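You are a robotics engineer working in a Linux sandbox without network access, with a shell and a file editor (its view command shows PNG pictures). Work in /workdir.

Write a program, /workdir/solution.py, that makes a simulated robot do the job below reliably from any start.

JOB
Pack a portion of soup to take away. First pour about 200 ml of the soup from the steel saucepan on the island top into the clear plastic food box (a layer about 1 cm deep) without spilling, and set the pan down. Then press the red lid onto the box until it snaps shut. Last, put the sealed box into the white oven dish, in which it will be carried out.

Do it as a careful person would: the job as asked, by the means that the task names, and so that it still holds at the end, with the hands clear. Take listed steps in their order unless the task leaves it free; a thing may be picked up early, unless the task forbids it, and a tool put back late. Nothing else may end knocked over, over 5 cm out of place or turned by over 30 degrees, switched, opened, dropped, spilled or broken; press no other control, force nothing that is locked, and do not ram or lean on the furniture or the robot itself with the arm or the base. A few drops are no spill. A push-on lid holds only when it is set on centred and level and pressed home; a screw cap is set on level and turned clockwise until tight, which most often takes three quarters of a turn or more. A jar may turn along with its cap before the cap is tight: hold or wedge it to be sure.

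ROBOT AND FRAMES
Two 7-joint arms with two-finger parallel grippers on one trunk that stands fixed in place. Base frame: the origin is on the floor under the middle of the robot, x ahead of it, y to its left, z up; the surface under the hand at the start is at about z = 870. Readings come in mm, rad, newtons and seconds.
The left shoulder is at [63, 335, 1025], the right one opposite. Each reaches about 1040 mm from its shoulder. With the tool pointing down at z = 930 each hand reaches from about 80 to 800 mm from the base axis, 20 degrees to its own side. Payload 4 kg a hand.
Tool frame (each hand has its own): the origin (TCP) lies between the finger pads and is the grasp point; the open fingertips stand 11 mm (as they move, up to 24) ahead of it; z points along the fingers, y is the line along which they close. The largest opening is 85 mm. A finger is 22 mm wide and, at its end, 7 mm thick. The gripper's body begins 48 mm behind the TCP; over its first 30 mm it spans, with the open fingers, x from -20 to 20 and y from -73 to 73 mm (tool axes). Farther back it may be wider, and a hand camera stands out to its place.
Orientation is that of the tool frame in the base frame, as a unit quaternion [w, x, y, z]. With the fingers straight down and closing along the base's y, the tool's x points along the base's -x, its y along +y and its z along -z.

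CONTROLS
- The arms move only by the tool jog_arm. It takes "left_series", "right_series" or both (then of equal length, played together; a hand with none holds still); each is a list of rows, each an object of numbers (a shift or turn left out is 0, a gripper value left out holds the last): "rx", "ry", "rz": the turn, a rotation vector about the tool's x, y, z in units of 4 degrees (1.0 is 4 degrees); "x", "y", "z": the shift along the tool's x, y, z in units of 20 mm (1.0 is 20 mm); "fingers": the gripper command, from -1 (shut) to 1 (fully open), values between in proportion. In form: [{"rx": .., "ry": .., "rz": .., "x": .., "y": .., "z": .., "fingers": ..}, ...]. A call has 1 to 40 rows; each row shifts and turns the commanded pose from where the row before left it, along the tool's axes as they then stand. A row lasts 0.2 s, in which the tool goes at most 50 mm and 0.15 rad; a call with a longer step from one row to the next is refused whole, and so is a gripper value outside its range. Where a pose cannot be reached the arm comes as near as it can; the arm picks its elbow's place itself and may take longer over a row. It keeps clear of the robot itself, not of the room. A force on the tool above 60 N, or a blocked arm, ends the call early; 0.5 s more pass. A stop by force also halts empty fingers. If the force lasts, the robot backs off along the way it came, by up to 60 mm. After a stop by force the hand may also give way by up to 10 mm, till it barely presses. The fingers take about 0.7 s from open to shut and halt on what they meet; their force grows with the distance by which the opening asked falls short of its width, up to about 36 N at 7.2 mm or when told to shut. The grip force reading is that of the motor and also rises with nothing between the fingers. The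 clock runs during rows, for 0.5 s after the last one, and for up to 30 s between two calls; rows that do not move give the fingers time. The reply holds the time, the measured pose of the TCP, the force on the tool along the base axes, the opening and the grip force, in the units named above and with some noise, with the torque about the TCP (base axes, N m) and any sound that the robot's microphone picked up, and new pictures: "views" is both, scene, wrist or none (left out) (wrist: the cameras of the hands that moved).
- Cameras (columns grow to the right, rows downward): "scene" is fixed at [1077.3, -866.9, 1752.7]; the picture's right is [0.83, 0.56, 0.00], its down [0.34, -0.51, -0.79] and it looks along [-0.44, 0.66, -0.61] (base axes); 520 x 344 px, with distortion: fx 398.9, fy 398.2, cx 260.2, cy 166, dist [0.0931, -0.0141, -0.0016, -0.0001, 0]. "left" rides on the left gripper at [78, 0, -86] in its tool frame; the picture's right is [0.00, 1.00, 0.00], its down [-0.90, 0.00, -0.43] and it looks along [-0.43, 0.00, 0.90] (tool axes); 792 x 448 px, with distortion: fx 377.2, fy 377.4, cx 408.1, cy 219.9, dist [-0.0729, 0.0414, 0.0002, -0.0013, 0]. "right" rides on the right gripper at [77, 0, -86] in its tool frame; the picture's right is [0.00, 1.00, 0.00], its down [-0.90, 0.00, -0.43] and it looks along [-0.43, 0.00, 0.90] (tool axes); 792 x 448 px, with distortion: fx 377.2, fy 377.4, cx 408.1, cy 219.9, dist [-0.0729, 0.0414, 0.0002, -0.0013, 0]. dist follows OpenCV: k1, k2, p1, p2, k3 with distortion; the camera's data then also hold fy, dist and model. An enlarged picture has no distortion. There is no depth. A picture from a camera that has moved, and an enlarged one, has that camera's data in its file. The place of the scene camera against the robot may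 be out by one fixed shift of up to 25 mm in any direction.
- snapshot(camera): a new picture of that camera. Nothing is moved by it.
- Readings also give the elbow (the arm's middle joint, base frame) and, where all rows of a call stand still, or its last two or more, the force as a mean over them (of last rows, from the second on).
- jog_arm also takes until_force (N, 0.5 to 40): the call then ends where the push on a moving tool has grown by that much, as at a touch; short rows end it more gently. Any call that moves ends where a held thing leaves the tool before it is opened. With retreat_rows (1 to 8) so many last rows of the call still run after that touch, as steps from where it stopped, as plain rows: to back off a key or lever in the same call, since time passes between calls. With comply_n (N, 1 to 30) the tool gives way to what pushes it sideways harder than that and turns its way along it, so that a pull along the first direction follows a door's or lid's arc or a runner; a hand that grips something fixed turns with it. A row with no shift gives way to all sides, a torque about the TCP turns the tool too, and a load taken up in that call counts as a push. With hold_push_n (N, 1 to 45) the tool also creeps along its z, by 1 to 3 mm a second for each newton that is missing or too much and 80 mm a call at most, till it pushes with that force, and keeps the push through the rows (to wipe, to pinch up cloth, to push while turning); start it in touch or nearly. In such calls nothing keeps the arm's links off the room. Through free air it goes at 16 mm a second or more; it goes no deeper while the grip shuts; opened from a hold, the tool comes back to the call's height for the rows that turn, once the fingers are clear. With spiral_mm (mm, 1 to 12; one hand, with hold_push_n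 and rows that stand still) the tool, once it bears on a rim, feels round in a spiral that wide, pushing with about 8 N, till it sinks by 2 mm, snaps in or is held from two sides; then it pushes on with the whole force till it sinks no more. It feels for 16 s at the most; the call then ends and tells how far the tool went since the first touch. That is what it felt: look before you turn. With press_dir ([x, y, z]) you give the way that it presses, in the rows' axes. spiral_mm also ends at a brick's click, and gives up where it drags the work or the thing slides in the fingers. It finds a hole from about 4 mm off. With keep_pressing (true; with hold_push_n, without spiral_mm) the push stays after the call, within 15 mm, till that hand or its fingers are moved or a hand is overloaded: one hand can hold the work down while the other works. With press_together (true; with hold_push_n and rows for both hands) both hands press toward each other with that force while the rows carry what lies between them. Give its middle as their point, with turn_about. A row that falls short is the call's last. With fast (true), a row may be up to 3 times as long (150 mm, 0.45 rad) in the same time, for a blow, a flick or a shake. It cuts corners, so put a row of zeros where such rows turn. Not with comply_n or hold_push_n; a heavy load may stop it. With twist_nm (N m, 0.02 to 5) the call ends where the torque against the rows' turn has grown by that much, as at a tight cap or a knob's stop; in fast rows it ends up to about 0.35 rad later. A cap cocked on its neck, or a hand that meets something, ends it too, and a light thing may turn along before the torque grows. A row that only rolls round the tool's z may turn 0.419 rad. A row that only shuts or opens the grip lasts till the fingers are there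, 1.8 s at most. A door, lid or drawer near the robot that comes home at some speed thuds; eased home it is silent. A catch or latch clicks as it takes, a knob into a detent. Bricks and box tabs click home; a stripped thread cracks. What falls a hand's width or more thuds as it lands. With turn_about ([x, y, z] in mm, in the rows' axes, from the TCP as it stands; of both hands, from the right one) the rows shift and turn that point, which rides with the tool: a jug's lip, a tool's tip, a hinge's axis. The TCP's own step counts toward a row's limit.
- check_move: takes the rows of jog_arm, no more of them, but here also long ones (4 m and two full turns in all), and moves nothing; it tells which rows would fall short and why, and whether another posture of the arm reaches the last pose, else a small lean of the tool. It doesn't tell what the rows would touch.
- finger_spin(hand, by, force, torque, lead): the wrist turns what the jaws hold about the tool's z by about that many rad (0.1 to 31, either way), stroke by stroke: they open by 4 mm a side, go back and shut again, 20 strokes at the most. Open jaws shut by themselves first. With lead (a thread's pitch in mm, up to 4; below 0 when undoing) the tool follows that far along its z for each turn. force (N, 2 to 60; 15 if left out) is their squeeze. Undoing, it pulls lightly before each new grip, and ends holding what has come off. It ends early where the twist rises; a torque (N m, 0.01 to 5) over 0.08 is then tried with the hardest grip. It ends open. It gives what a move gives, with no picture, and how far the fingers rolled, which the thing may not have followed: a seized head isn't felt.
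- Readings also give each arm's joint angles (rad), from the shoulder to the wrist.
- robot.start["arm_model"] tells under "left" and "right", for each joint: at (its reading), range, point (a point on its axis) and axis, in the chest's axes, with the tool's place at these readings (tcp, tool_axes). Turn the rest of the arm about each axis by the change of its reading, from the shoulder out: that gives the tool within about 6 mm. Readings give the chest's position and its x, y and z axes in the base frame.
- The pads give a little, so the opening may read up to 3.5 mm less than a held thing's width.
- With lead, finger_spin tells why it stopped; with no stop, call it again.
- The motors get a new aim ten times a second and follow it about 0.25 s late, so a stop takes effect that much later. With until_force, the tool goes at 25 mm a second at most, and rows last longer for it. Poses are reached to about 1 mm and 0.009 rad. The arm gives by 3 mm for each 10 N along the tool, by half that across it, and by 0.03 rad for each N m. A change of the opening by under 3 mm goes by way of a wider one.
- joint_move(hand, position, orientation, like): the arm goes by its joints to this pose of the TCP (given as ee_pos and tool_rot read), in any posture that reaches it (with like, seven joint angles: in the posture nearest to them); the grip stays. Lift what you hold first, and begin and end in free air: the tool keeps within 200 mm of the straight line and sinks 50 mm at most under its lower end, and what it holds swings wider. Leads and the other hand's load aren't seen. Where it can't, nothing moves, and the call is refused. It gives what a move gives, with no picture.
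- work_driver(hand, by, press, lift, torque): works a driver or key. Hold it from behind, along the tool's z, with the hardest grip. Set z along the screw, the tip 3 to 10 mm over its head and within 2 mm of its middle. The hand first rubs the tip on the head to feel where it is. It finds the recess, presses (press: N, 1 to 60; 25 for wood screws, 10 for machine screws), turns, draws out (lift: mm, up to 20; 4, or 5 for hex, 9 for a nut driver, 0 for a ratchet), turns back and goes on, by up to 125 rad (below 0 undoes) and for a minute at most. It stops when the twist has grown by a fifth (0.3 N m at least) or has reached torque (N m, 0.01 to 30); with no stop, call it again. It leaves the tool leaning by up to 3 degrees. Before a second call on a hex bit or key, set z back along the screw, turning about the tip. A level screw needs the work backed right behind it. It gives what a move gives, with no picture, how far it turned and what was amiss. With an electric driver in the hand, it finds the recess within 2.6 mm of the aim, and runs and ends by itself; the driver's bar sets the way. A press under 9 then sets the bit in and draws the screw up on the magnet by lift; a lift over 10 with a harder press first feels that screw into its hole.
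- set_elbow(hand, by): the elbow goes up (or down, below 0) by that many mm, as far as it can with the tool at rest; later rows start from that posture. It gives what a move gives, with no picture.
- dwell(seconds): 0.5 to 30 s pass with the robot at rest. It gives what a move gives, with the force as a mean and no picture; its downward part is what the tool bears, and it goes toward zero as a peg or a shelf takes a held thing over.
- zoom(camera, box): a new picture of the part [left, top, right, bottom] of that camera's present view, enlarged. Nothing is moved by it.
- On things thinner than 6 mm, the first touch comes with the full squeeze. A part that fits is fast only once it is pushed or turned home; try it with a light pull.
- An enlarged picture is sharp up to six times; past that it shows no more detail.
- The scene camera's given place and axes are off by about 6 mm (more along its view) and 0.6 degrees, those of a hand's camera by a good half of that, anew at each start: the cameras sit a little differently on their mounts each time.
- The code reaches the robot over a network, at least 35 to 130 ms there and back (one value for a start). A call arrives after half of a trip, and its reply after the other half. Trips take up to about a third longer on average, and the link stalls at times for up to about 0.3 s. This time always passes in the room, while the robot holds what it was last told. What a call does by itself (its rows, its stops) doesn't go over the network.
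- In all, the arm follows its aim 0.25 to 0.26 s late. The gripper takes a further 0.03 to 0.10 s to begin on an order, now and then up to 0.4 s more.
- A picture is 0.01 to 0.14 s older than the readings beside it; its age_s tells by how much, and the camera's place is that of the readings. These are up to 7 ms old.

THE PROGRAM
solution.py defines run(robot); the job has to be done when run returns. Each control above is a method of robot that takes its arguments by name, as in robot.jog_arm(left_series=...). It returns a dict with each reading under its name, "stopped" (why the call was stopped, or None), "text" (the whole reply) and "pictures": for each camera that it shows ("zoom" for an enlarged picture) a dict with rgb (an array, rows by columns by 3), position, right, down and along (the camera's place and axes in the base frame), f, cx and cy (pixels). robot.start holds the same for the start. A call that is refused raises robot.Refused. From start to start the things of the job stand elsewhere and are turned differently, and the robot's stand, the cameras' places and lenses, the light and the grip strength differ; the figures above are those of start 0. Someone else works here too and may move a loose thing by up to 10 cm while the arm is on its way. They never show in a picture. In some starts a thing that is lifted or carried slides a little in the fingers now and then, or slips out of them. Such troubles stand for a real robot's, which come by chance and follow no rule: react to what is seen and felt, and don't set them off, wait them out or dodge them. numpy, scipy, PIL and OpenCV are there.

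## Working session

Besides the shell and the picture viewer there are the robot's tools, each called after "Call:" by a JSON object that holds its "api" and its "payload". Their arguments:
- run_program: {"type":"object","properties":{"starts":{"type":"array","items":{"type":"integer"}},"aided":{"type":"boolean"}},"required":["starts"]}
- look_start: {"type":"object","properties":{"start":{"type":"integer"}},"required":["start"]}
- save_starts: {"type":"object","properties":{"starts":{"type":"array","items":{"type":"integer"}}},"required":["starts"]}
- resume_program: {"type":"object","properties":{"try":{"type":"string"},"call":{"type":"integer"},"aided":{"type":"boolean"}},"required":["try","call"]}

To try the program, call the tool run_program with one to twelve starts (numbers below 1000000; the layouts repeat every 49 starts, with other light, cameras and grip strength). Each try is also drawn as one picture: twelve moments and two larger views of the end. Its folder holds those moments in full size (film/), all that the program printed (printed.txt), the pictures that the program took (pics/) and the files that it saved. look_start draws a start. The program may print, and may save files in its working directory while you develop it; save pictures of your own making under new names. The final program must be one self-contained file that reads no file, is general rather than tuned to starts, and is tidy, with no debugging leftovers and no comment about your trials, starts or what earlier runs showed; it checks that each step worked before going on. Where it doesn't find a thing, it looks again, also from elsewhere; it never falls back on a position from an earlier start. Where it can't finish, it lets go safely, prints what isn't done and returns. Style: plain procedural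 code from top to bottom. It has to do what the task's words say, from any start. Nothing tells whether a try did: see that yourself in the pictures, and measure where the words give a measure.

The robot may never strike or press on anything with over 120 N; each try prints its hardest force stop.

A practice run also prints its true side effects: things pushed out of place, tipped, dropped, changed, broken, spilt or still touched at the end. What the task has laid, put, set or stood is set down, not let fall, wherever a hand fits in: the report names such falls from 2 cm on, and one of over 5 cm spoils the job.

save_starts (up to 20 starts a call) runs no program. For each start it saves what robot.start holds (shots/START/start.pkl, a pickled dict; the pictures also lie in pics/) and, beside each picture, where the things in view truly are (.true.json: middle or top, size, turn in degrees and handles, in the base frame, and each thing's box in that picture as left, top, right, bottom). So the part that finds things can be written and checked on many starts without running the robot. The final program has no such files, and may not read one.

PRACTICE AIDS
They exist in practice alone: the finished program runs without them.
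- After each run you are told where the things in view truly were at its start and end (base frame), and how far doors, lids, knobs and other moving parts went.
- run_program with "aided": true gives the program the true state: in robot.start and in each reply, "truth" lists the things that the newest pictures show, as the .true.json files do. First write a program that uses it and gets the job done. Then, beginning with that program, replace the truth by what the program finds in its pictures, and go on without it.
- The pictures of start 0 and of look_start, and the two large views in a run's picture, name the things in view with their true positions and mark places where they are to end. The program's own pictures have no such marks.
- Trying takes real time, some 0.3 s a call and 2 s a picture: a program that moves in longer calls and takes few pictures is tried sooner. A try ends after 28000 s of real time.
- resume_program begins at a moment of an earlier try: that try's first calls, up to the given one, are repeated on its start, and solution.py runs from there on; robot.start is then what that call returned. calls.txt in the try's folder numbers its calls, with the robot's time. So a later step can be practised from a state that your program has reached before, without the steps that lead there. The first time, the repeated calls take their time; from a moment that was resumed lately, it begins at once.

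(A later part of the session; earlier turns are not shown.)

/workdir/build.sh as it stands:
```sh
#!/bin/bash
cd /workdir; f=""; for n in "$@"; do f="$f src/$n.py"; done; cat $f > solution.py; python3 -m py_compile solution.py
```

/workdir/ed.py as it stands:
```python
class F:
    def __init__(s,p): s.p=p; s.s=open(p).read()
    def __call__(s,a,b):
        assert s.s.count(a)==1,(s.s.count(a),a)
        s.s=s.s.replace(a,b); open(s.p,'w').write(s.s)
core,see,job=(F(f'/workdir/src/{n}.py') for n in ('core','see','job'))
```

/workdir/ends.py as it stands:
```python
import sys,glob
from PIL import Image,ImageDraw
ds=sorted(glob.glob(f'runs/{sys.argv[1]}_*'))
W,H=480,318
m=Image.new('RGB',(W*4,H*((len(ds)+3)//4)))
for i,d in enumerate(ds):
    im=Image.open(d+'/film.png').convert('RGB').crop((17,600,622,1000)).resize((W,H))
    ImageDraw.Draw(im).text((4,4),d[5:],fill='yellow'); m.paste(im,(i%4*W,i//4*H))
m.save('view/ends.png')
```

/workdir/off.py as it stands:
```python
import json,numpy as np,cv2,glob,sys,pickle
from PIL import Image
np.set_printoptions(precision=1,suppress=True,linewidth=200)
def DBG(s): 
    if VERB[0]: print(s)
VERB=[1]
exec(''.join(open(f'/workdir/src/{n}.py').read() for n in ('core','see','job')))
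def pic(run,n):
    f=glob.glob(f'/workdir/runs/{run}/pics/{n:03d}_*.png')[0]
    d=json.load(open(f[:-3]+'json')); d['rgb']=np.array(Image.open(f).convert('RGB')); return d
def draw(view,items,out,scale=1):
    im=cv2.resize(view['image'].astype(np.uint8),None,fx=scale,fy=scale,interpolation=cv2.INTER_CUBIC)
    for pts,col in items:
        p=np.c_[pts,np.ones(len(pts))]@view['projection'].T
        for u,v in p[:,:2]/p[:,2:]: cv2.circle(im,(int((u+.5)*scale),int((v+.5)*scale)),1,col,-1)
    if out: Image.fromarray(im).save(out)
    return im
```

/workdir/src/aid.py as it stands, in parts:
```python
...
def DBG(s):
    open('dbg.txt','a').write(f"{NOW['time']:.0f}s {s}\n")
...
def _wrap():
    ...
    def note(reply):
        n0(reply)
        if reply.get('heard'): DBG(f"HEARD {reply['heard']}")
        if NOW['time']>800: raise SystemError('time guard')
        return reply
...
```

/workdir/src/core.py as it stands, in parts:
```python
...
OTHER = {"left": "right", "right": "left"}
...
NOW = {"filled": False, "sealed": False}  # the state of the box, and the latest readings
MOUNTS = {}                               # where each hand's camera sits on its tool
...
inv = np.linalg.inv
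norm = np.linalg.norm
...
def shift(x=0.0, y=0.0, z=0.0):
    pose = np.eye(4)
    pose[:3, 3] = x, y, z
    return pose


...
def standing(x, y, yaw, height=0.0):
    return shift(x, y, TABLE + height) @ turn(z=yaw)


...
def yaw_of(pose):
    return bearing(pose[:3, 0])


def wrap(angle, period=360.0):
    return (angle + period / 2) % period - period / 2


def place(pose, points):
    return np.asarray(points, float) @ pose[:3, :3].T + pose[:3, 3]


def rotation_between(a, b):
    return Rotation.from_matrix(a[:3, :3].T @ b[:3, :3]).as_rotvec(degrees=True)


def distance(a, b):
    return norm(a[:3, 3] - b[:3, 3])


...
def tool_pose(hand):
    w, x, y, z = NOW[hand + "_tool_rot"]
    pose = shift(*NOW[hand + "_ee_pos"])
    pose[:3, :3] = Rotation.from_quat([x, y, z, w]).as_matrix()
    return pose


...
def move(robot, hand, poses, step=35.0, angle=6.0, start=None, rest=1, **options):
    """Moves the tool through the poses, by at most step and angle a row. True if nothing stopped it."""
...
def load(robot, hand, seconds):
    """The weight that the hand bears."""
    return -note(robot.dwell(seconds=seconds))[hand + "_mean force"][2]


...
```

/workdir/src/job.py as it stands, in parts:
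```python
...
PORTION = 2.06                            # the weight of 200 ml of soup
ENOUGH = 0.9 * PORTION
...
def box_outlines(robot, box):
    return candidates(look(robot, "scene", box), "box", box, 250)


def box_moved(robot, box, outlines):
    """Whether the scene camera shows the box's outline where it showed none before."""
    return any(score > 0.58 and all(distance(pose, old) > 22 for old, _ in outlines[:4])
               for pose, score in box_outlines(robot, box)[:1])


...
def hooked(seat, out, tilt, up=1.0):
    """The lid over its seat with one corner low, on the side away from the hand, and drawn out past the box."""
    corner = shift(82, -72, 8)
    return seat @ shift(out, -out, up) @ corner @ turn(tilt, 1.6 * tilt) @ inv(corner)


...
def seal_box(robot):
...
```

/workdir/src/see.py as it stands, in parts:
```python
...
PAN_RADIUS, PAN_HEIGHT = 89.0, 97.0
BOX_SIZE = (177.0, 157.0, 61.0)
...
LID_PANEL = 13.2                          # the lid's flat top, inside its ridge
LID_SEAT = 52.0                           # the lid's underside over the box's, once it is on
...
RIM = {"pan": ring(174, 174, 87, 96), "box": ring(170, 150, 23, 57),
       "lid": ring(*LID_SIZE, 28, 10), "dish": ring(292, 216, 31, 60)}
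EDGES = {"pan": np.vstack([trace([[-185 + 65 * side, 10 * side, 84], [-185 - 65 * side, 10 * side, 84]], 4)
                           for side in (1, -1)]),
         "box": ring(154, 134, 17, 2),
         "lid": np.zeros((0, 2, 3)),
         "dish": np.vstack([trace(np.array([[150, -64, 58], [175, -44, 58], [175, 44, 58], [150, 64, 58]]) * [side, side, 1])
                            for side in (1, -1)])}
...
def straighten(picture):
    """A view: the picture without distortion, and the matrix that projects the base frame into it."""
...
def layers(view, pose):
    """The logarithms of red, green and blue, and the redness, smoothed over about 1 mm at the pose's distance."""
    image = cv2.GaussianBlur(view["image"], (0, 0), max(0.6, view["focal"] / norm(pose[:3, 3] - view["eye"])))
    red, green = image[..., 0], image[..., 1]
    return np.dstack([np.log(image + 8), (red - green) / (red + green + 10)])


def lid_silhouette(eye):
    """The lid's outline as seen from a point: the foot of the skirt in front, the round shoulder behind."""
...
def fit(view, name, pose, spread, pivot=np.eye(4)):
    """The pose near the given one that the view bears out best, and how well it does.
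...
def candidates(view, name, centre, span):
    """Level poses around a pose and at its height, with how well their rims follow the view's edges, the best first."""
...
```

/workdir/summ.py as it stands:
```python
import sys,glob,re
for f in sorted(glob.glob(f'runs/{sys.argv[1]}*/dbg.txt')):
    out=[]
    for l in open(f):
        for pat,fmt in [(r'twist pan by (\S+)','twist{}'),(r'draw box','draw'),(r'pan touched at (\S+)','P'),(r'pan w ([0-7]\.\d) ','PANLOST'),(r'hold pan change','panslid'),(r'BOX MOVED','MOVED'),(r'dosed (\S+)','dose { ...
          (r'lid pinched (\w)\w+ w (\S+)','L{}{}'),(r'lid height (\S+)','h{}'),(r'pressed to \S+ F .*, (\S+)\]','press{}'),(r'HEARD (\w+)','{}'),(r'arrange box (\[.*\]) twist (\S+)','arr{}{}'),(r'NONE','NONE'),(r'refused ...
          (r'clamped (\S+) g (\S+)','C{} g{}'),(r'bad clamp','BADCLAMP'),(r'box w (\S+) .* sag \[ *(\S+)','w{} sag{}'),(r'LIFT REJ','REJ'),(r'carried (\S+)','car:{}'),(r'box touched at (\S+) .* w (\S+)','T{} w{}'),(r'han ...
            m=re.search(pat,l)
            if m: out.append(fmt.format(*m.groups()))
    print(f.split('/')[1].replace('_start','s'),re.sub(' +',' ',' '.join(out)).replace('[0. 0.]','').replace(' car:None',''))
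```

```bash
cd /workdir; cat > /tmp/t.py <<'EOF'
exec(open('/workdir/off.py').read())
box=standing(522,-12,-88)
ims=[]
for n in (27,46,49):
    v=straighten(pic('055_start147',n))
    c=candidates(v,'box',box,250)
    print(n,[(p[:2,3],round(float(s),2)) for p,s in c[:5]])
    ims.append(cv2.resize(draw(v,[(place(c[0][0],RIM['box'][:,0]),(0,255,0))],None),(640,440)))
Image.fromarray(np.hstack(ims)).save('view/a.png')
NOW['filled']=True
v=straighten(pic('055_start100',90)); b,q=fit(v,'box',standing(353,-113,6),[5,5,0,0,0,3]); print(b[:3,3],yaw_of(b),q)
i1=draw(v,[(place(b,RIM['box'][:,0]),(0,255,0)),(place(b,EDGES['box'][:,0]),(0,255,255))],None,2)
v=straighten(pic('055_start100',93)); g=hooked(b@shift(z=LID_SEAT),7,4.5,22); l,q=fit(v,'lid',g,[5,5,.3,1.5,2,2],shift(0,76,LID_PANEL)); print((inv(g)@l)[:3,3],rotation_between(g,l),q, place(l,[82,-72,8])-place(g,[82,-72,8]))
i2=draw(v,[(place(l,lid_silhouette(place(inv(l),v['eye']))[:,0]),(0,255,0))],None,2)
Image.fromarray(np.hstack([i1[100:800,400:1200],i2[100:800,400:1200]])).save('view/b.png')
EOF
export MALLOC_TRIM_THRESHOLD_=1000000000 MALLOC_MMAP_THRESHOLD_=1000000000 OMP_NUM_THREADS=1 OPENBLAS_NUM_THREADS=1; python3 /tmp/t.py; grep -h "hold lid change" runs/05[24]*/dbg.txt | grep -v stale | head -60 | cut -c1-150
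```

```text
27 [(array([497., -10.]), 0.69), (array([497., -28.]), 0.56), (array([548., -31.]), 0.55), (array([569., -16.]), 0.51), (array([467., -10.]), 0.45)]
46 [(array([497., -10.]), 0.7), (array([497., -28.]), 0.57), (array([548., -31.]), 0.55), (array([569., -16.]), 0.52), (array([467., -10.]), 0.45)]
49 [(array([395., -34.]), 0.61), (array([569., -16.]), 0.5), (array([551., -31.]), 0.48), (array([500., -10.]), 0.46), (array([368., -61.]), 0.45)]
[ 348.1 -105.7  870. ] 6.012152338012232 0.4665310593460137
[-2.3  2.9 -4.8] [ 3.7 -0.1  2.2] 0.7047587403463661 [-1.5  6.3 -8.8]
271s    hold lid change [-3.   0.6 -2.8] [ 2.1 -0.2  2.2] #31 err [-5.4  1.3 -1.6] rot [6.6 6.9 2.1]
387s    hold lid change [-4.  -1.3  2.1] [ 0.8  0.6 -0.9] #39 err [-1.5  0.5  4.9] rot [-17.1   0.4  -0.9]
400s    hold lid change [0. 0. 0.] [0. 0. 0.] #40 err [ 2.4  3.6 34.5] rot [-5.2 -0.2 -0.4]
290s    hold lid change [ 8.8 -3.5  0.4] [-0.3 -0.5  0.7] #30 err [ 2.4 -2.1 -0.1] rot [4.1 6.7 0.4]
411s    hold lid change [ 1.5 -0.4 -2. ] [1.6 0.1 0.9] #38 err [-3.6  0.6  1.2] rot [-17.1   0.3   0.9]
216s    hold lid change [-1.4 -0.8  0.3] [-0.3 -0.8 -0.4] #22 err [1.  0.4 0.1] rot [ 4.   6.4 -1.2]
323s    hold lid change [ 0.4 -0.3 -1.5] [-0.7 -0.1  0.9] #32 err [ 3.3 -1.5 -1.7] rot [-18.8   0.1   1.8]
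383s    hold lid change [-3.1 -0.8 -0.4] [ 0.3  0.2 -0. ] #36 err [ 1.1 -0.   1.6] rot [ 4.8  7.2 -0. ]
486s    hold lid change [-1.4 -0.7 -1.1] [ 0.1 -0.2 -0.9] #44 err [ 0.6 -1.1  0.1] rot [-17.9  -0.1  -0.9]
202s    hold lid change [-3.9  1.9 -3.5] [2.6 0.2 1.8] #21 err [-3.6  2.3 -2.1] rot [7.  7.  1.9]
269s    hold lid change [-1.  -0.1  2.1] [-2.7 -0.5  0.8] #27 err [-3.2 -1.4 -0.3] rot [-21.   -0.3   1. ]
216s    hold lid change [ 6.3 -4.5 -0.8] [ 0.5 -0.   1. ] #21 err [ 1.3 -3.8 -0.8] rot [5.  6.9 0.3]
283s    hold lid change [ 0.2 -0.4  0.8] [-0.9 -0.9  0.7] #27 err [-7.  -1.2 -0.1] rot [-19.1  -0.7   0.2]
210s    hold lid change [-2.3  1.4  0.2] [-0.1 -0.6  0. ] #21 err [-1.8  2.   2.4] rot [ 3.4  4.9 -0.7]
295s    hold lid change [-2.  -0.5  2.1] [-0.2  0.2 -1.8] #27 err [-0.2 -0.7  2.3] rot [-18.2  -0.1  -1.4]
168s    hold lid change [-4.9 -1.  -5.2] [3.8 0.9 0.1] #18 err [-5.2 -1.5  3.7] rot [ 8.4  7.7 -0.9]
250s    hold lid change [-2.3 -1.2  4.8] [-1.9  0.6 -1.5] #25 err [ 5.4 -1.6  2.9] rot [-20.1   0.7  -1.9]
164s    hold lid change [-2.8 -0.4 -2.1] [ 1.6 -0.8  1.9] #18 err [-4.8  0.2 -0.3] rot [6.2 6.3 0.9]
238s    hold lid change [ 2.3 -0.7  1.8] [ 0.  -0.1  1. ] #24 err [-2.2 -0.1  3.3] rot [-18.5   0.1   1.3]
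180s    hold lid change [3.9 4.2 0.7] [-0.6 -0.6 -0.3] #18 err [1.8 4.6 1.1] rot [ 3.9  6.6 -0.4]
285s    hold lid change [-0.6  0.1 -1.8] [ 1.  -0.7  0.3] #28 err [ 0.9 -0.7  0.2] rot [-16.9  -0.5   1.1]
243s    hold lid change [ 5.7 -0.5 -3.6] [ 2.7 -0.5  1.2] #21 err [ 3.  -0.3 -0.1] rot [7.3 6.8 1.1]
315s    hold lid change [ 4.1 -0.7  3.6] [-1.2 -0.5  1. ] #27 err [-1.6 -1.3  2.5] rot [-19.5  -0.7   1.2]
180s    hold lid change [ 3.4 -3.   0.1] [-0.1 -0.6  0.2] #19 err [-0.1 -3.1  2.8] rot [4.6 6.7 0.4]
305s    hold lid change [ 5.1 -2.1  4.8] [-1.7 -0.3  1. ] #28 err [ 2.5 -1.3  4.3] rot [-20.3  -0.    1.1]
226s    hold lid change [-2.3  1.6 -4.4] [ 3.3 -0.3  0.8] #25 err [-5.5  2.1  2.4] rot [7.7 6.5 0.2]
339s    hold lid change [ 0.1 -1.4  0.9] [ 1.3  0.1 -0.6] #33 err [ 2.  -2.5  5.7] rot [-23.3  -0.1  -0.6]
302s    hold lid change [10.2 -1.2  0.6] [-0.5 -1.   0.1] #31 err [ 4.6 -0.5  0.3] rot [ 3.9  6.3 -0.5]
418s    hold lid change [-1.9  0.4 -3.2] [2.2 0.3 0.4] #39 err [-7.8 -1.9  2. ] rot [-22.8   0.5   1. ]
181s    hold lid change [4.  3.8 0.5] [-0.3 -0.5 -0.2] #18 err [1.6 4.2 0.7] rot [ 4.   7.  -0.6]
285s    hold lid change [ 3.   0.4 -5.2] [ 2.9 -0.   0.6] #28 err [ 1.8 -2.6 -0.6] rot [-21.8  -0.2   1.3]
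195s    hold lid change [ 1.4 -2.3 -4.5] [ 3.3 -1.1  0.7] #23 err [-0.2 -2.1  0.8] rot [7.9 6.2 0.3]
267s    hold lid change [ 1.7 -1.3 -2.2] [ 2.5 -0.8  0.7] #29 err [-4.2 -3.8  2.1] rot [-22.   -0.8   1.4]
250s    hold lid change [0.4 1.9 0.4] [-0.4  0.5 -0.6] #21 err [ 0.6  2.5 -0.2] rot [ 4.1  7.7 -0.4]
374s    hold lid change [-3.  -0.5 -1. ] [ 2.6  0.3 -0.5] #30 err [ 1.8 -2.3  3.3] rot [-22.1   0.   -0.7]
197s    hold lid change [1.6 0.7 1.1] [-0.7  1.3 -0.4] #21 err [-3.   1.2  2.4] rot [ 3.5  8.5 -0.5]
300s    hold lid change [ 0.6  0.8 -4.7] [ 3.1 -0.9  0.5] #30 err [-4.2 -2.7 -0.4] rot [-21.4  -0.7   1.2]
207s    hold lid change [-9.2  1.9 -4.2] [3.1 1.3 0.3] #21 err [-6.5  1.5  3.4] rot [ 7.6  8.1 -0.6]
331s    hold lid change [ 0.8  1.  -4.1] [ 2.   0.2 -0.3] #31 err [ 0.6 -2.6 -0.6] rot [-22.8  -0.2   1.4]
172s    hold lid change [ 6.  -0.4  0.8] [-0.6 -1.  -0.2] #18 err [-1.6  0.2  1.5] rot [ 4.   6.2 -0.8]
284s    hold lid change [ 2.1 -0.3 -2.7] [ 2.5 -0.5  0.9] #27 err [-2.5 -2.4  1.8] rot [-21.9  -0.2   1.4]
300s    hold lid change [-4.5  1.6 -1.6] [1.2 1.6 0.8] #31 err [-1.7  1.9  1.8] rot [5.4 8.5 0.4]
412s    hold lid change [-0.6 -0.4 -2.3] [ 2.4 -1.1  1.2] #40 err [-1.2 -3.2  1.6] rot [-22.2  -0.7   1.3]
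179s    hold lid change [-2.   2.1  0.7] [-0.5  0.5 -1.1] #18 err [2.6 2.7 0.7] rot [ 3.8  7.9 -1. ]
286s    hold lid change [-0.9  0.7 -3.6] [ 1.9 -0.3  0.1] #27 err [-6.4 -2.5 -0.7] rot [-22.9  -0.4   1.8]
202s    hold lid change [-7.4  1.5  1. ] [-0.8  1.2 -0.1] #21 err [-2.6  2.7  1.7] rot [ 3.4  8.2 -0.3]
328s    hold lid change [-1.7  0.5 -2.8] [ 1.8 -0.8  0.6] #30 err [ 0.3 -2.6  0. ] rot [-22.8  -0.6   1.5]
176s    hold lid change [-7.  -3.9  0.6] [-0.4 -0.2  0. ] #18 err [-6.8 -2.7  1.5] rot [ 4.2  6.8 -0.7]
277s    hold lid change [-0.1  0.1 -1.6] [ 2.2 -0.4  0.8] #27 err [-3.1 -1.9  2.8] rot [-22.7  -0.2   1.7]
```

View /workdir/view/a.png

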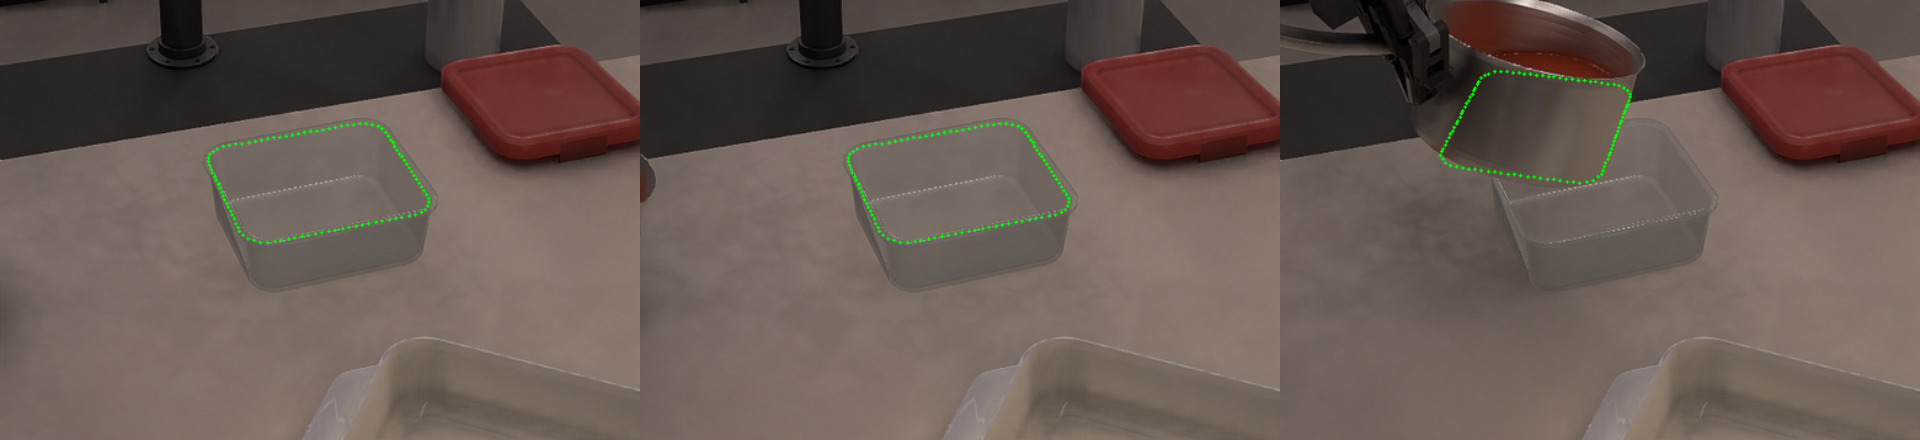

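View /workdir/view/b.png

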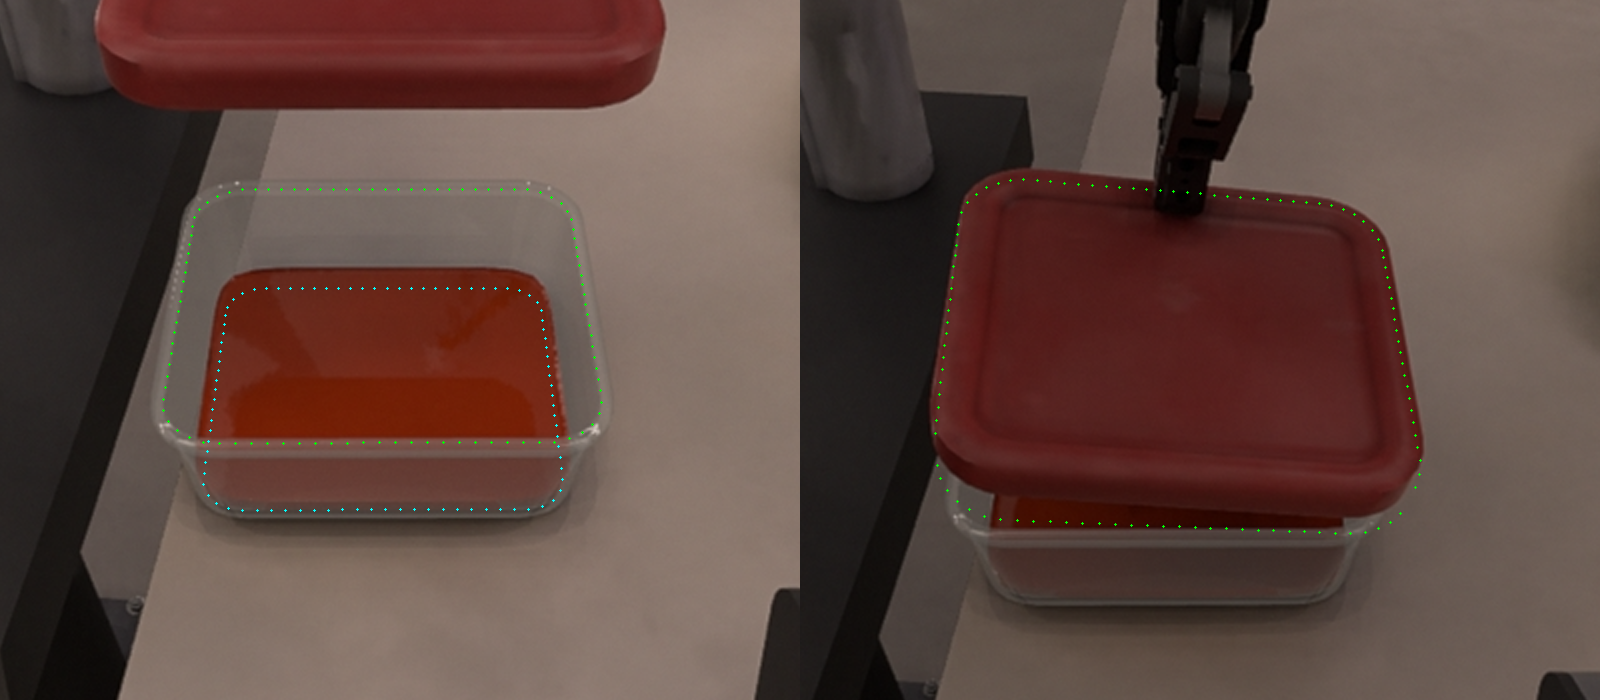

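```bash
cd /workdir; cat > /tmp/e.py <<'EOF'
import sys; sys.path.insert(0,'/workdir')
from ed import *
see('"lid": 1.35','"lid": 1.2')
job('''        move(robot, hand, [hooked(seat, out, 4.5, up) @ inv(hold) for up in (60, 22)], step=15, rest=3)
''','''        sight = (tool_pose(OTHER[hand]) @ MOUNTS[OTHER[hand]] - seat)[:3, 3]
        shown = shift(*27 * sight / sight[2]) @ seat
        move(robot, hand, [shift(z=up) @ shown @ inv(hold) for up in (35, 0)], step=15, rest=3)
''')
job('''    The other hand's camera measures both the box and the lid, so that its own errors cancel.
''','''    The other hand's camera measures both the box and the lid, so that its own errors cancel.
    The lid is shown to it on its line of sight, where it hides the soup, which is as red.
''')
job("[5, 5, 0.3, 1.5, 2, 2], shift(0, 76, LID_PANEL))","[5, 5, 0.3, 0.8, 2, 2], shift(0, 76, LID_PANEL))")
job("for up in (15, 1)] + [hooked","for up in (24, 1)] + [hooked")
job('''                    costs.append(abs(lean) / 40 + abs(wrap(yaw_of(seat) - yaw_of(start))) / 900)
''','''                    crowded = distance(start, box) < 170 and (inv(start) @ seat)[1, 3] > 0
                    costs.append(abs(lean) / 40 + abs(wrap(yaw_of(seat) - yaw_of(start))) / 900 + crowded)
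''')
job('''def seal_box(robot):
    for _ in range(6):''','''def seal_box(robot):
    for _ in range(12):''')
job('''def box_moved(robot, box, outlines):
    """Whether the scene camera shows the box's outline where it showed none before."""
    return any(score > 0.58 and all(distance(pose, old) > 22 for old, _ in outlines[:4])
               for pose, score in box_outlines(robot, box)[:1])
''','''def box_moved(robot, box, outlines, pan):
    """Whether the scene camera shows the box's outline where it showed none before, other than behind the pan."""
    eye = robot.start["pictures"]["scene"]["position"]
    for pose, score in box_outlines(robot, box):
        sight = place(pose, [0, 0, BOX_SIZE[2]]) - eye
        if norm(np.cross(place(pan, [0, 0, PAN_HEIGHT / 2]) - eye, sight / norm(sight))) > 70:
            return score > 0.58 and all(distance(pose, old) > 22 for old, _ in outlines[:4])
    return False
''')
job("box_moved(robot, box, outlines):\n                    DBG","box_moved(robot, box, outlines, leg[-1]):\n                    DBG")
job('''        if poured > ENOUGH:
            return
''','''        if poured > ENOUGH:
            return print(f"Poured about {200 * poured / PORTION:.0f} ml of soup, by weight.")
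''')
EOF
python3 /tmp/e.py; ./build.sh core see job aid; sed -i "s/NOW\['time'\]>800/NOW['time']>1100/" src/aid.py; ./build.sh core see job aid
```

```text
(no output)
```

Call:
{"api": "run_program", "payload": {"starts": [100,117,118,123,126,130,133,136,143,114,119,120], "aided": true}}

```text
start 100: the program ran to its end; ended at 381 s after 167 calls; force stops 0; side effects: none; picture: runs/056_start100/film.png
truly, at the start (base frame, mm): saucepan middle [397.0, -564.0, 919.0], turned 178.0 degrees; food box middle [353.0, -113.0, 900.0], turned -174.0 degrees; oven dish middle [750.0, 97.0, 900.0], turned -11.0 degrees; lid middle [340.0, 270.0, 883.0], turned 180.0 degrees
truly, at the end (base frame, mm): saucepan middle [441.0, -632.0, 919.0], turned -130.0 degrees; food box middle [751.0, 103.0, 906.0], turned 169.0 degrees; oven dish middle [750.0, 96.0, 900.0], turned -11.0 degrees
Poured about 201 ml of soup, by weight.
cpu 14.200930069

start 117: the program ran to its end; ended at 401 s after 189 calls; force stops 0; side effects: none; picture: runs/056_start117/film.png
truly, at the start (base frame, mm): saucepan middle [411.0, -301.0, 919.0], turned -97.0 degrees; food box middle [408.0, 30.0, 900.0], turned -15.0 degrees; oven dish middle [852.0, 193.0, 900.0], turned 104.0 degrees; lid middle [390.0, 270.0, 883.0], turned 180.0 degrees
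truly, at the end (base frame, mm): saucepan middle [466.0, -292.0, 919.0], turned -57.0 degrees; food box middle [858.0, 193.0, 906.0], turned 105.0 degrees; oven dish middle [851.0, 193.0, 900.0], turned 104.0 degrees
Poured about 196 ml of soup, by weight.
cpu 15.456419042

start 118: the program ran to its end; ended at 360 s after 152 calls; force stops 0; side effects: none; picture: runs/056_start118/film.png
truly, at the start (base frame, mm): saucepan middle [513.0, -483.0, 919.0], turned -133.0 degrees; food box middle [431.0, -53.0, 900.0], turned 57.0 degrees; oven dish middle [895.0, -58.0, 900.0], turned 5.0 degrees; lid middle [390.0, 270.0, 883.0], turned 180.0 degrees
truly, at the end (base frame, mm): saucepan middle [516.0, -482.0, 919.0], turned -131.0 degrees; food box middle [925.0, -47.0, 906.0], turned 94.0 degrees; oven dish middle [895.0, -58.0, 900.0], turned 5.0 degrees
Poured about 207 ml of soup, by weight.
cpu 12.091003326000001

start 123: the program ran to its end; ended at 383 s after 163 calls; force stops 0; side effects: none; picture: runs/056_start123/film.png
truly, at the start (base frame, mm): saucepan middle [551.0, -658.0, 919.0], turned 12.0 degrees; food box middle [548.0, -239.0, 900.0], turned -80.0 degrees; oven dish middle [850.0, -28.0, 900.0], turned 10.0 degrees; lid middle [440.0, 220.0, 883.0], turned 180.0 degrees
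truly, at the end (base frame, mm): saucepan middle [436.0, -591.0, 919.0], turned 114.0 degrees; food box middle [822.0, -41.0, 906.0], turned 10.0 degrees; oven dish middle [850.0, -28.0, 900.0], turned 10.0 degrees
Poured about 187 ml of soup, by weight.
cpu 13.503188152

start 126: the program ran to its end; ended at 413 s after 163 calls; force stops 0; side effects: none; picture: runs/056_start126/film.png
truly, at the start (base frame, mm): saucepan middle [514.0, -247.0, 919.0], turned 31.0 degrees; food box middle [532.0, 49.0, 900.0], turned -57.0 degrees; oven dish middle [955.0, 66.0, 900.0], turned -139.0 degrees; lid middle [390.0, 270.0, 883.0], turned 180.0 degrees
truly, at the end (base frame, mm): saucepan middle [388.0, -227.0, 919.0], turned 141.0 degrees; food box middle [959.0, 56.0, 906.0], turned 41.0 degrees; oven dish middle [955.0, 66.0, 900.0], turned -139.0 degrees
Poured about 194 ml of soup, by weight.
cpu 14.036771296

start 130: the program ran to its end; ended at 378 s after 158 calls; force stops 0; side effects: none; picture: runs/056_start130/film.png
truly, at the start (base frame, mm): saucepan middle [638.0, -328.0, 919.0], turned 4.0 degrees; food box middle [559.0, -45.0, 900.0], turned 112.0 degrees; oven dish middle [960.0, 250.0, 900.0], turned -172.0 degrees; lid middle [440.0, 270.0, 883.0], turned 180.0 degrees
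truly, at the end (base frame, mm): saucepan middle [563.0, -402.0, 919.0], turned -80.0 degrees; food box middle [989.0, 253.0, 906.0], turned -81.0 degrees; oven dish middle [960.0, 250.0, 900.0], turned -172.0 degrees
Poured about 199 ml of soup, by weight.
cpu 13.86865619

start 133: the program ran to its end; ended at 433 s after 192 calls; force stops 0; side effects: none; picture: runs/056_start133/film.png
truly, at the start (base frame, mm): saucepan middle [605.0, -429.0, 919.0], turned -178.0 degrees; food box middle [609.0, -60.0, 900.0], turned 101.0 degrees; oven dish middle [957.0, -94.0, 900.0], turned 166.0 degrees; lid middle [440.0, 220.0, 883.0], turned 180.0 degrees
truly, at the end (base frame, mm): saucepan middle [640.0, -492.0, 919.0], turned -128.0 degrees; food box middle [991.0, -98.0, 906.0], turned 76.0 degrees; oven dish middle [957.0, -94.0, 900.0], turned 166.0 degrees
Poured about 212 ml of soup, by weight.
cpu 19.788920036

start 136: the program ran to its end; ended at 368 s after 160 calls; force stops 0; side effects: none; picture: runs/056_start136/film.png
truly, at the start (base frame, mm): saucepan middle [445.0, -297.0, 919.0], turned -90.0 degrees; food box middle [540.0, 100.0, 900.0], turned -51.0 degrees; oven dish middle [883.0, 255.0, 900.0], turned -147.0 degrees; lid middle [440.0, 320.0, 883.0], turned 180.0 degrees
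truly, at the end (base frame, mm): saucepan middle [368.0, -205.0, 919.0], turned 175.0 degrees; food box middle [887.0, 252.0, 906.0], turned 32.0 degrees; oven dish middle [883.0, 255.0, 900.0], turned -147.0 degrees
Poured about 215 ml of soup, by weight.
cpu 14.042463090999998

start 143: the program ran to its end; ended at 445 s after 185 calls; force stops 0; side effects: none; picture: runs/056_start143/film.png
truly, at the start (base frame, mm): saucepan middle [693.0, -511.0, 919.0], turned -68.0 degrees; food box middle [625.0, 194.0, 900.0], turned -37.0 degrees; oven dish middle [969.0, 60.0, 900.0], turned 34.0 degrees; lid middle [340.0, 270.0, 883.0], turned 180.0 degrees
truly, at the end (base frame, mm): saucepan middle [606.0, -487.0, 919.0], turned -141.0 degrees; food box middle [949.0, 44.0, 906.0], turned 34.0 degrees; oven dish middle [969.0, 60.0, 900.0], turned 34.0 degrees
Poured about 210 ml of soup, by weight.
cpu 18.752361078

start 114: the program ran to its end; ended at 326 s after 146 calls; force stops 0; side effects: none; picture: runs/056_start114/film.png
truly, at the start (base frame, mm): saucepan middle [611.0, 226.0, 919.0], turned -156.0 degrees; food box middle [346.0, 353.0, 900.0], turned -52.0 degrees; oven dish middle [535.0, 901.0, 900.0], turned 22.0 degrees; lid middle [120.0, 502.0, 883.0], turned -135.0 degrees
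truly, at the end (base frame, mm): saucepan middle [638.0, 192.0, 919.0], turned -125.0 degrees; food box middle [563.0, 914.0, 906.0], turned 112.0 degrees; oven dish middle [535.0, 901.0, 900.0], turned 22.0 degrees
truly, parts that move: island upper wide drawer slides from 0 (shut) to 430 (open) mm: 0 at the start, 0 to 0 on the way, 0 at the end
Poured about 202 ml of soup, by weight.
cpu 12.83136603

start 119: the program ran to its end; ended at 441 s after 194 calls; force stops 0; side effects: none; picture: runs/056_start119/film.png
truly, at the start (base frame, mm): saucepan middle [570.0, -653.0, 919.0], turned -154.0 degrees; food box middle [741.0, -214.0, 900.0], turned -180.0 degrees; oven dish middle [726.0, 125.0, 900.0], turned 83.0 degrees; lid middle [440.0, 270.0, 883.0], turned 180.0 degrees
truly, at the end (base frame, mm): saucepan middle [575.0, -651.0, 919.0], turned -153.0 degrees; food box middle [728.0, 158.0, 906.0], turned 173.0 degrees; oven dish middle [726.0, 125.0, 900.0], turned 83.0 degrees
Poured about 206 ml of soup, by weight.
cpu 18.518249427

start 120: the program ran to its end; ended at 411 s after 172 calls; force stops 0; side effects: none; picture: runs/056_start120/film.png
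truly, at the start (base frame, mm): saucepan middle [636.0, -491.0, 919.0], turned -155.0 degrees; food box middle [681.0, -57.0, 900.0], turned 95.0 degrees; oven dish middle [881.0, 260.0, 900.0], turned -152.0 degrees; lid middle [390.0, 220.0, 883.0], turned 180.0 degrees
truly, at the end (base frame, mm): saucepan middle [639.0, -487.0, 919.0], turned -154.0 degrees; food box middle [857.0, 241.0, 906.0], turned -153.0 degrees; oven dish middle [881.0, 260.0, 900.0], turned -152.0 degrees
Poured about 195 ml of soup, by weight.
cpu 16.4984621
```

```bash
cd /workdir; for n in core see job; do cp src/$n.py src/${n}_v11.py; done; python3 summ.py 056; for f in runs/056*/dbg.txt; do grep -B3 "lid height" $f | grep "hold lid change" | cut -c1-150; done; python3 ends.py 056
```

```text
056s100 P PANLOST P dose 2.07 LT11.9 h52.6 snap press12.1 arr30 C20.6 g20.0 w20.4 sag2.3 T15.3 w20.4 rim in[-0.9 -6.7 55.6]
056s114 P dose 2.08 REF LT12.1 h53.0 snap press18.0 arr75 C20.5 g35.8 w20.5 sag2.1 T14.6 w20.5 in[31.8 2.3 56.6]
056s117 P panslid P dose 2.02 LT11.9 LT11.9 LT12.2 h52.8 snap press12.4 C20.4 g33.1 w20.4 sag0.2 T14.5 w20.4 rim in[-1.7 -7.2 57.3]
056s118 P dose 2.13 LT12.1 h52.9 snap press13.8 arr-75 C20.3 g24.5 w20.3 sag2.8 T17.4 w20.3 in[33.1 8.4 54.1]
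056s119 draw P dose 2.12 LT12.1 LT11.8 h53.0 snap press14.8 arr-30 C20.5 g41.3 w20.5 sag2.3 T14.1 w20.5 in[32.2 1.3 54.2]
056s120 draw P dose 2.01 LT12.1 h53.0 snap press13.9 arr75 C20.4 g34.9 w20.4 sag2.2 T13.6 w20.4 rim in[-27.2 -7.5 55.9]
056s123 twist100 P dose 1.93 LT12.3 h53.0 snap press14.0 arr75 C20.3 g26.8 w20.3 sag2.3 T16.3 w20.3 rim in[-27.9 -7.5 54.8]
056s126 twist60 P dose 2.00 LT12.2 h52.6 snap press14.8 arr45 C20.5 g28.7 w20.5 sag0.4 T13.3 w20.5 rim in[ -1.8 -11.7 55.2]
056s130 twist-100 P dose 2.05 LT12.0 h52.7 snap press12.9 arr60 C20.5 g23.7 w20.5 sag1.1 T18.8 w20.5 in[32.3 -0.9 56.2]
056s133 draw draw P dose 2.18 LT12.0 h52.9 snap press15.5 arr75 C20.8 g43.8 w20.7 sag1.4 T13.5 w20.7 in[-36.4 -5. 55.6]
056s136 twist-140 P dose 2.21 LT12.2 h52.8 snap press13.2 arr45 C21.1 g37.6 w20.6 sag2.1 T15.8 w20.6 rim in[ 3.6 -5.3 55. ]
056s143 draw twist-80 P dose 2.16 LT11.9 h53.4 snap press13.3 arr15 C20.8 g23.7 w20.2 sag1.9 T17.6 w20.2 rim in[-24. -4. 56.6]
214s    hold lid change [-2.1  5.1 -2.1] [1.6 0.4 0.6] #23 err [-4.1  5.   2.6] rot [1.8 0.3 0.4]
183s    hold lid change [-2.4 -0.4  0. ] [0.  0.5 0. ] #18 err [-0.8 -0.2  0.4] rot [ 0.2  0.7 -0.3]
278s    hold lid change [-6.8 -1.8  0.9] [-0.6  0.9 -0.1] #32 err [-3.4 -1.6  1.3] rot [-0.7  0.7 -0.4]
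189s    hold lid change [-1.7  2.5  0.2] [-0.2 -0.1  0.4] #20 err [-1.8  2.3  1. ] rot [-0.3  0.1  0.9]
286s    hold lid change [ 2.6 -0.9  1.3] [-1.  -0.3  0.3] #29 err [-2.7 -1.   0.6] rot [-1.4 -0.4  0.5]
250s    hold lid change [ 2.5 -1.4  0.5] [-0.4  0.3 -0.1] #25 err [-0.4 -1.1  0.8] rot [-0.7  0.5  0. ]
235s    hold lid change [-2.6 -0.1  0.4] [-0.2  0.3  0.2] #22 err [-1.  -0.   0.8] rot [-0.6  0.2  0.6]
270s    hold lid change [-2.5 -0.7 -0.4] [ 0.3 -0.  -0.2] #21 err [ 0.8 -0.9  0.5] rot [ 0.6 -0.1 -0.4]
209s    hold lid change [-2.8  5.1 -2.6] [ 2.   0.7 -0.3] #21 err [-5.5  4.7  1.9] rot [ 1.7  0.7 -0.2]
284s    hold lid change [-1.9 -1.6  0.2] [-0.1  0.4  0.6] #30 err [-5.  -1.1  1. ] rot [-0.5  0.5  0.7]
226s    hold lid change [-2.9 -2.6  0.1] [-0.1 -0.3  0.3] #21 err [-2.9 -2.4  0.7] rot [-0.2 -0.5 -0.3]
290s    hold lid change [ 5.9 -1.  -2.4] [ 1.8  1.1 -0. ] #27 err [ 1.5 -1.3  3.7] rot [1.6 1.  0. ]
```

View /workdir/view/ends.png

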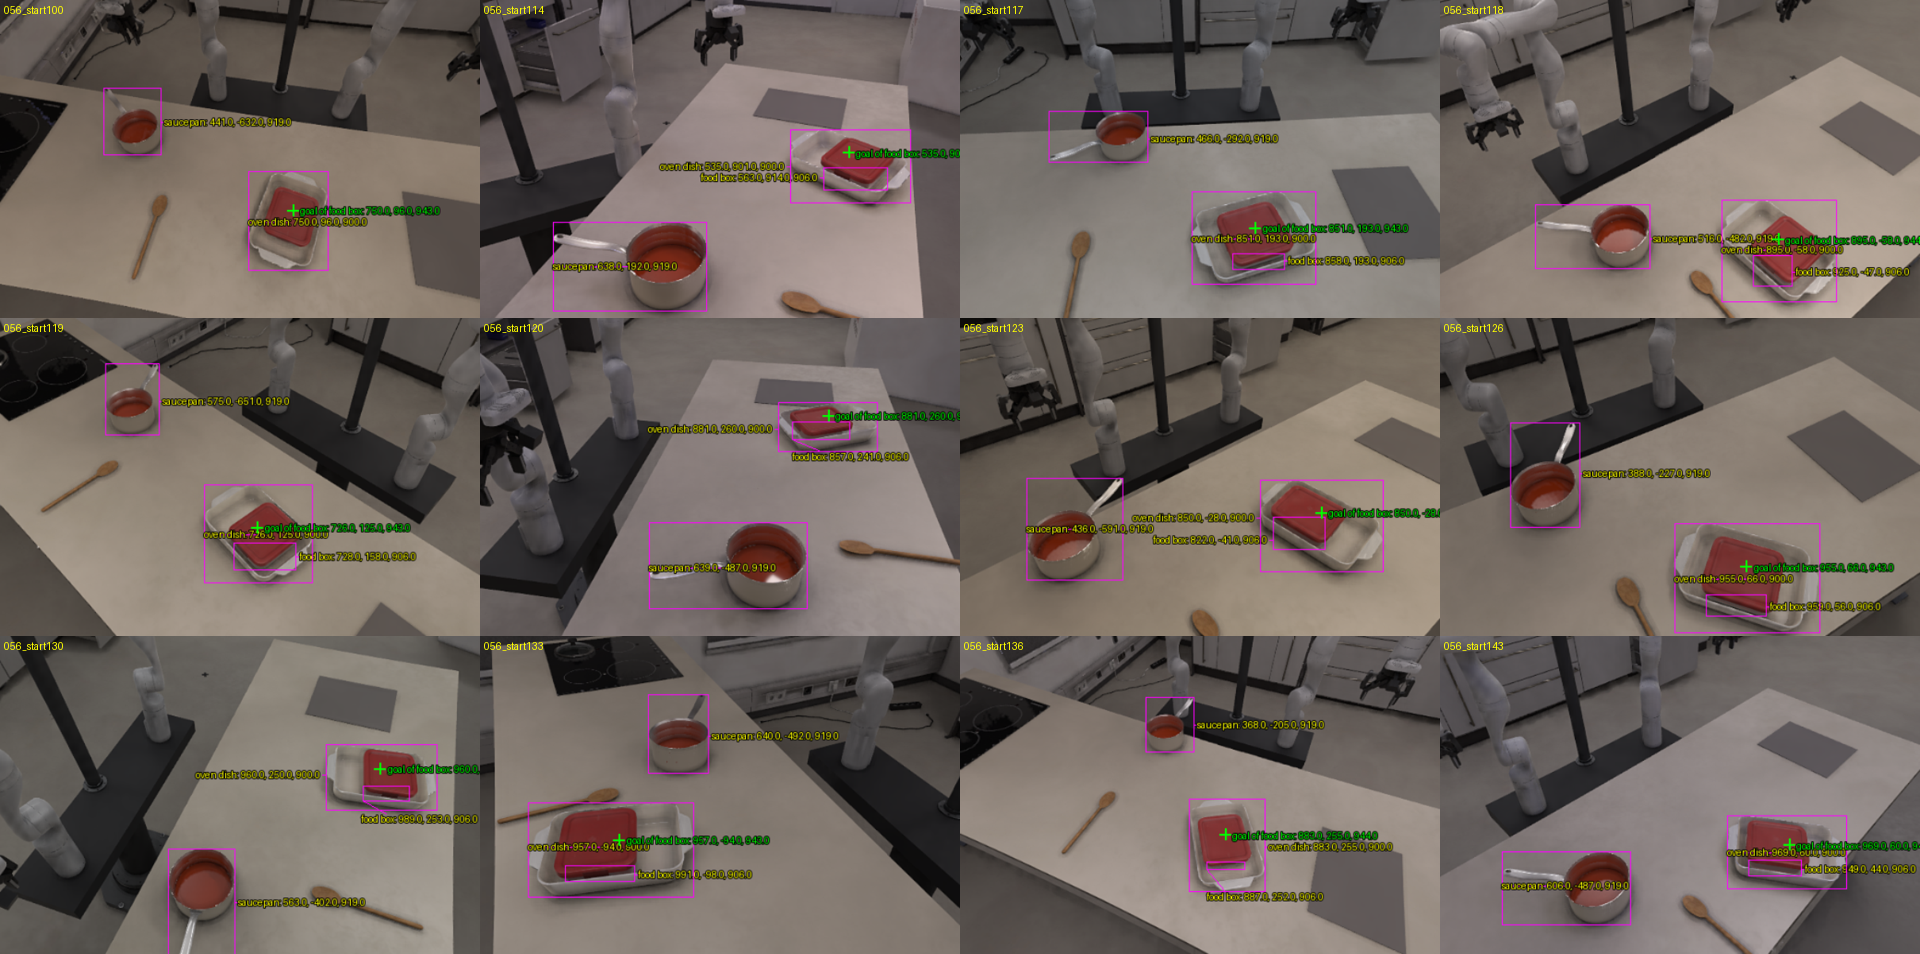

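```bash
cd /workdir; cat > /tmp/t.py <<'EOF'
exec(open('/workdir/off.py').read())
ims=[];ims2=[]
for s,n in ((100,23),(130,21),(143,27)):
    L=pickle.load(open(f'runs/056_start{s}/log{n:03d}.pkl','rb'))
    v=straighten(L['pic']); g=L['guess']
    l,q=fit(v,'lid',g,[5,5,.3,.8,2,2],shift(0,76,LID_PANEL)); print((inv(g)@l)[:3,3],rotation_between(g,l),q)
    l2,q=fit(v,'lid',g,[5,5,.3,.2,2,2],shift(0,76,LID_PANEL)); print('  tight',(inv(g)@l2)[:3,3],rotation_between(g,l2),q)
    c=v['projection']@l[:,3]; c=(c[:2]/c[2]*2).astype(int)
    im=draw(v,[(place(l,lid_silhouette(place(inv(l),v['eye']))[:,0]),(0,255,0))],None,2)
    ims.append(im[c[1]-250:c[1]+300,c[0]-310:c[0]+310])
    r=cv2.resize((layers(v,l)[...,3]*330).clip(0,255).astype(np.uint8),None,fx=2,fy=2)
    ims2.append(np.dstack([r]*3)[c[1]-250:c[1]+300,c[0]-310:c[0]+310])
Image.fromarray(np.vstack([np.hstack(ims),np.hstack(ims2)])).save('view/a.png')
EOF
export MALLOC_TRIM_THRESHOLD_=1000000000 MALLOC_MMAP_THRESHOLD_=1000000000 OMP_NUM_THREADS=1 OPENBLAS_NUM_THREADS=1; python3 /tmp/t.py; for s in 100 130 143; do grep -B5 "lid height" runs/056_start$s/dbg.txt | cut -c1-150; done
```

```text
[-2.1  5.1 -2.1] [1.6 0.4 0.6] 0.8029470181246416
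  tight [-2.1  3.4 -0.4] [0.4 0.5 0.3] 0.7759948170513188
[-2.8  5.1 -2.6] [ 2.   0.7 -0.3] 0.6005529676164899
  tight [-4.1  6.1 -0.8] [ 0.4  0.6 -0.2] 0.5705845501958108
[ 5.9 -1.  -2.4] [ 1.8  1.1 -0. ] 0.8245802417243879
  tight [ 7.4 -2.2 -0.6] [0.4 0.9 0.4] 0.7930810672720683
211s   view right az 0 station (45, 460) cost 0.00
211s     measured box q 0.47
211s   measure box #22 err [-4.6  7.7  0. ] rot [0. 0. 0.]
214s     held lid q 0.80
214s    hold lid change [-2.1  5.1 -2.1] [1.6 0.4 0.6] #23 err [-4.1  5.   2.6] rot [1.8 0.3 0.4]
224s lid height 52.6 tcp 959.4
206s   view right az -125 station (40, 620) cost 0.70
206s     measured box q 0.28
206s   measure box #20 err [-4.5  5.   0. ] rot [ 0.   0.  -0.1]
209s     held lid q 0.60
209s    hold lid change [-2.8  5.1 -2.6] [ 2.   0.7 -0.3] #21 err [-5.5  4.7  1.9] rot [ 1.7  0.7 -0.2]
221s lid height 52.7 tcp 959.5
286s   view left az 50 station (45, 460) cost 0.12
286s     measured box q 0.37
286s   measure box #26 err [ 1.  -2.5  0. ] rot [ 0.   0.  -0.1]
290s     held lid q 0.82
290s    hold lid change [ 5.9 -1.  -2.4] [ 1.8  1.1 -0. ] #27 err [ 1.5 -1.3  3.7] rot [1.6 1.  0. ]
299s lid height 53.4 tcp 960.0
```

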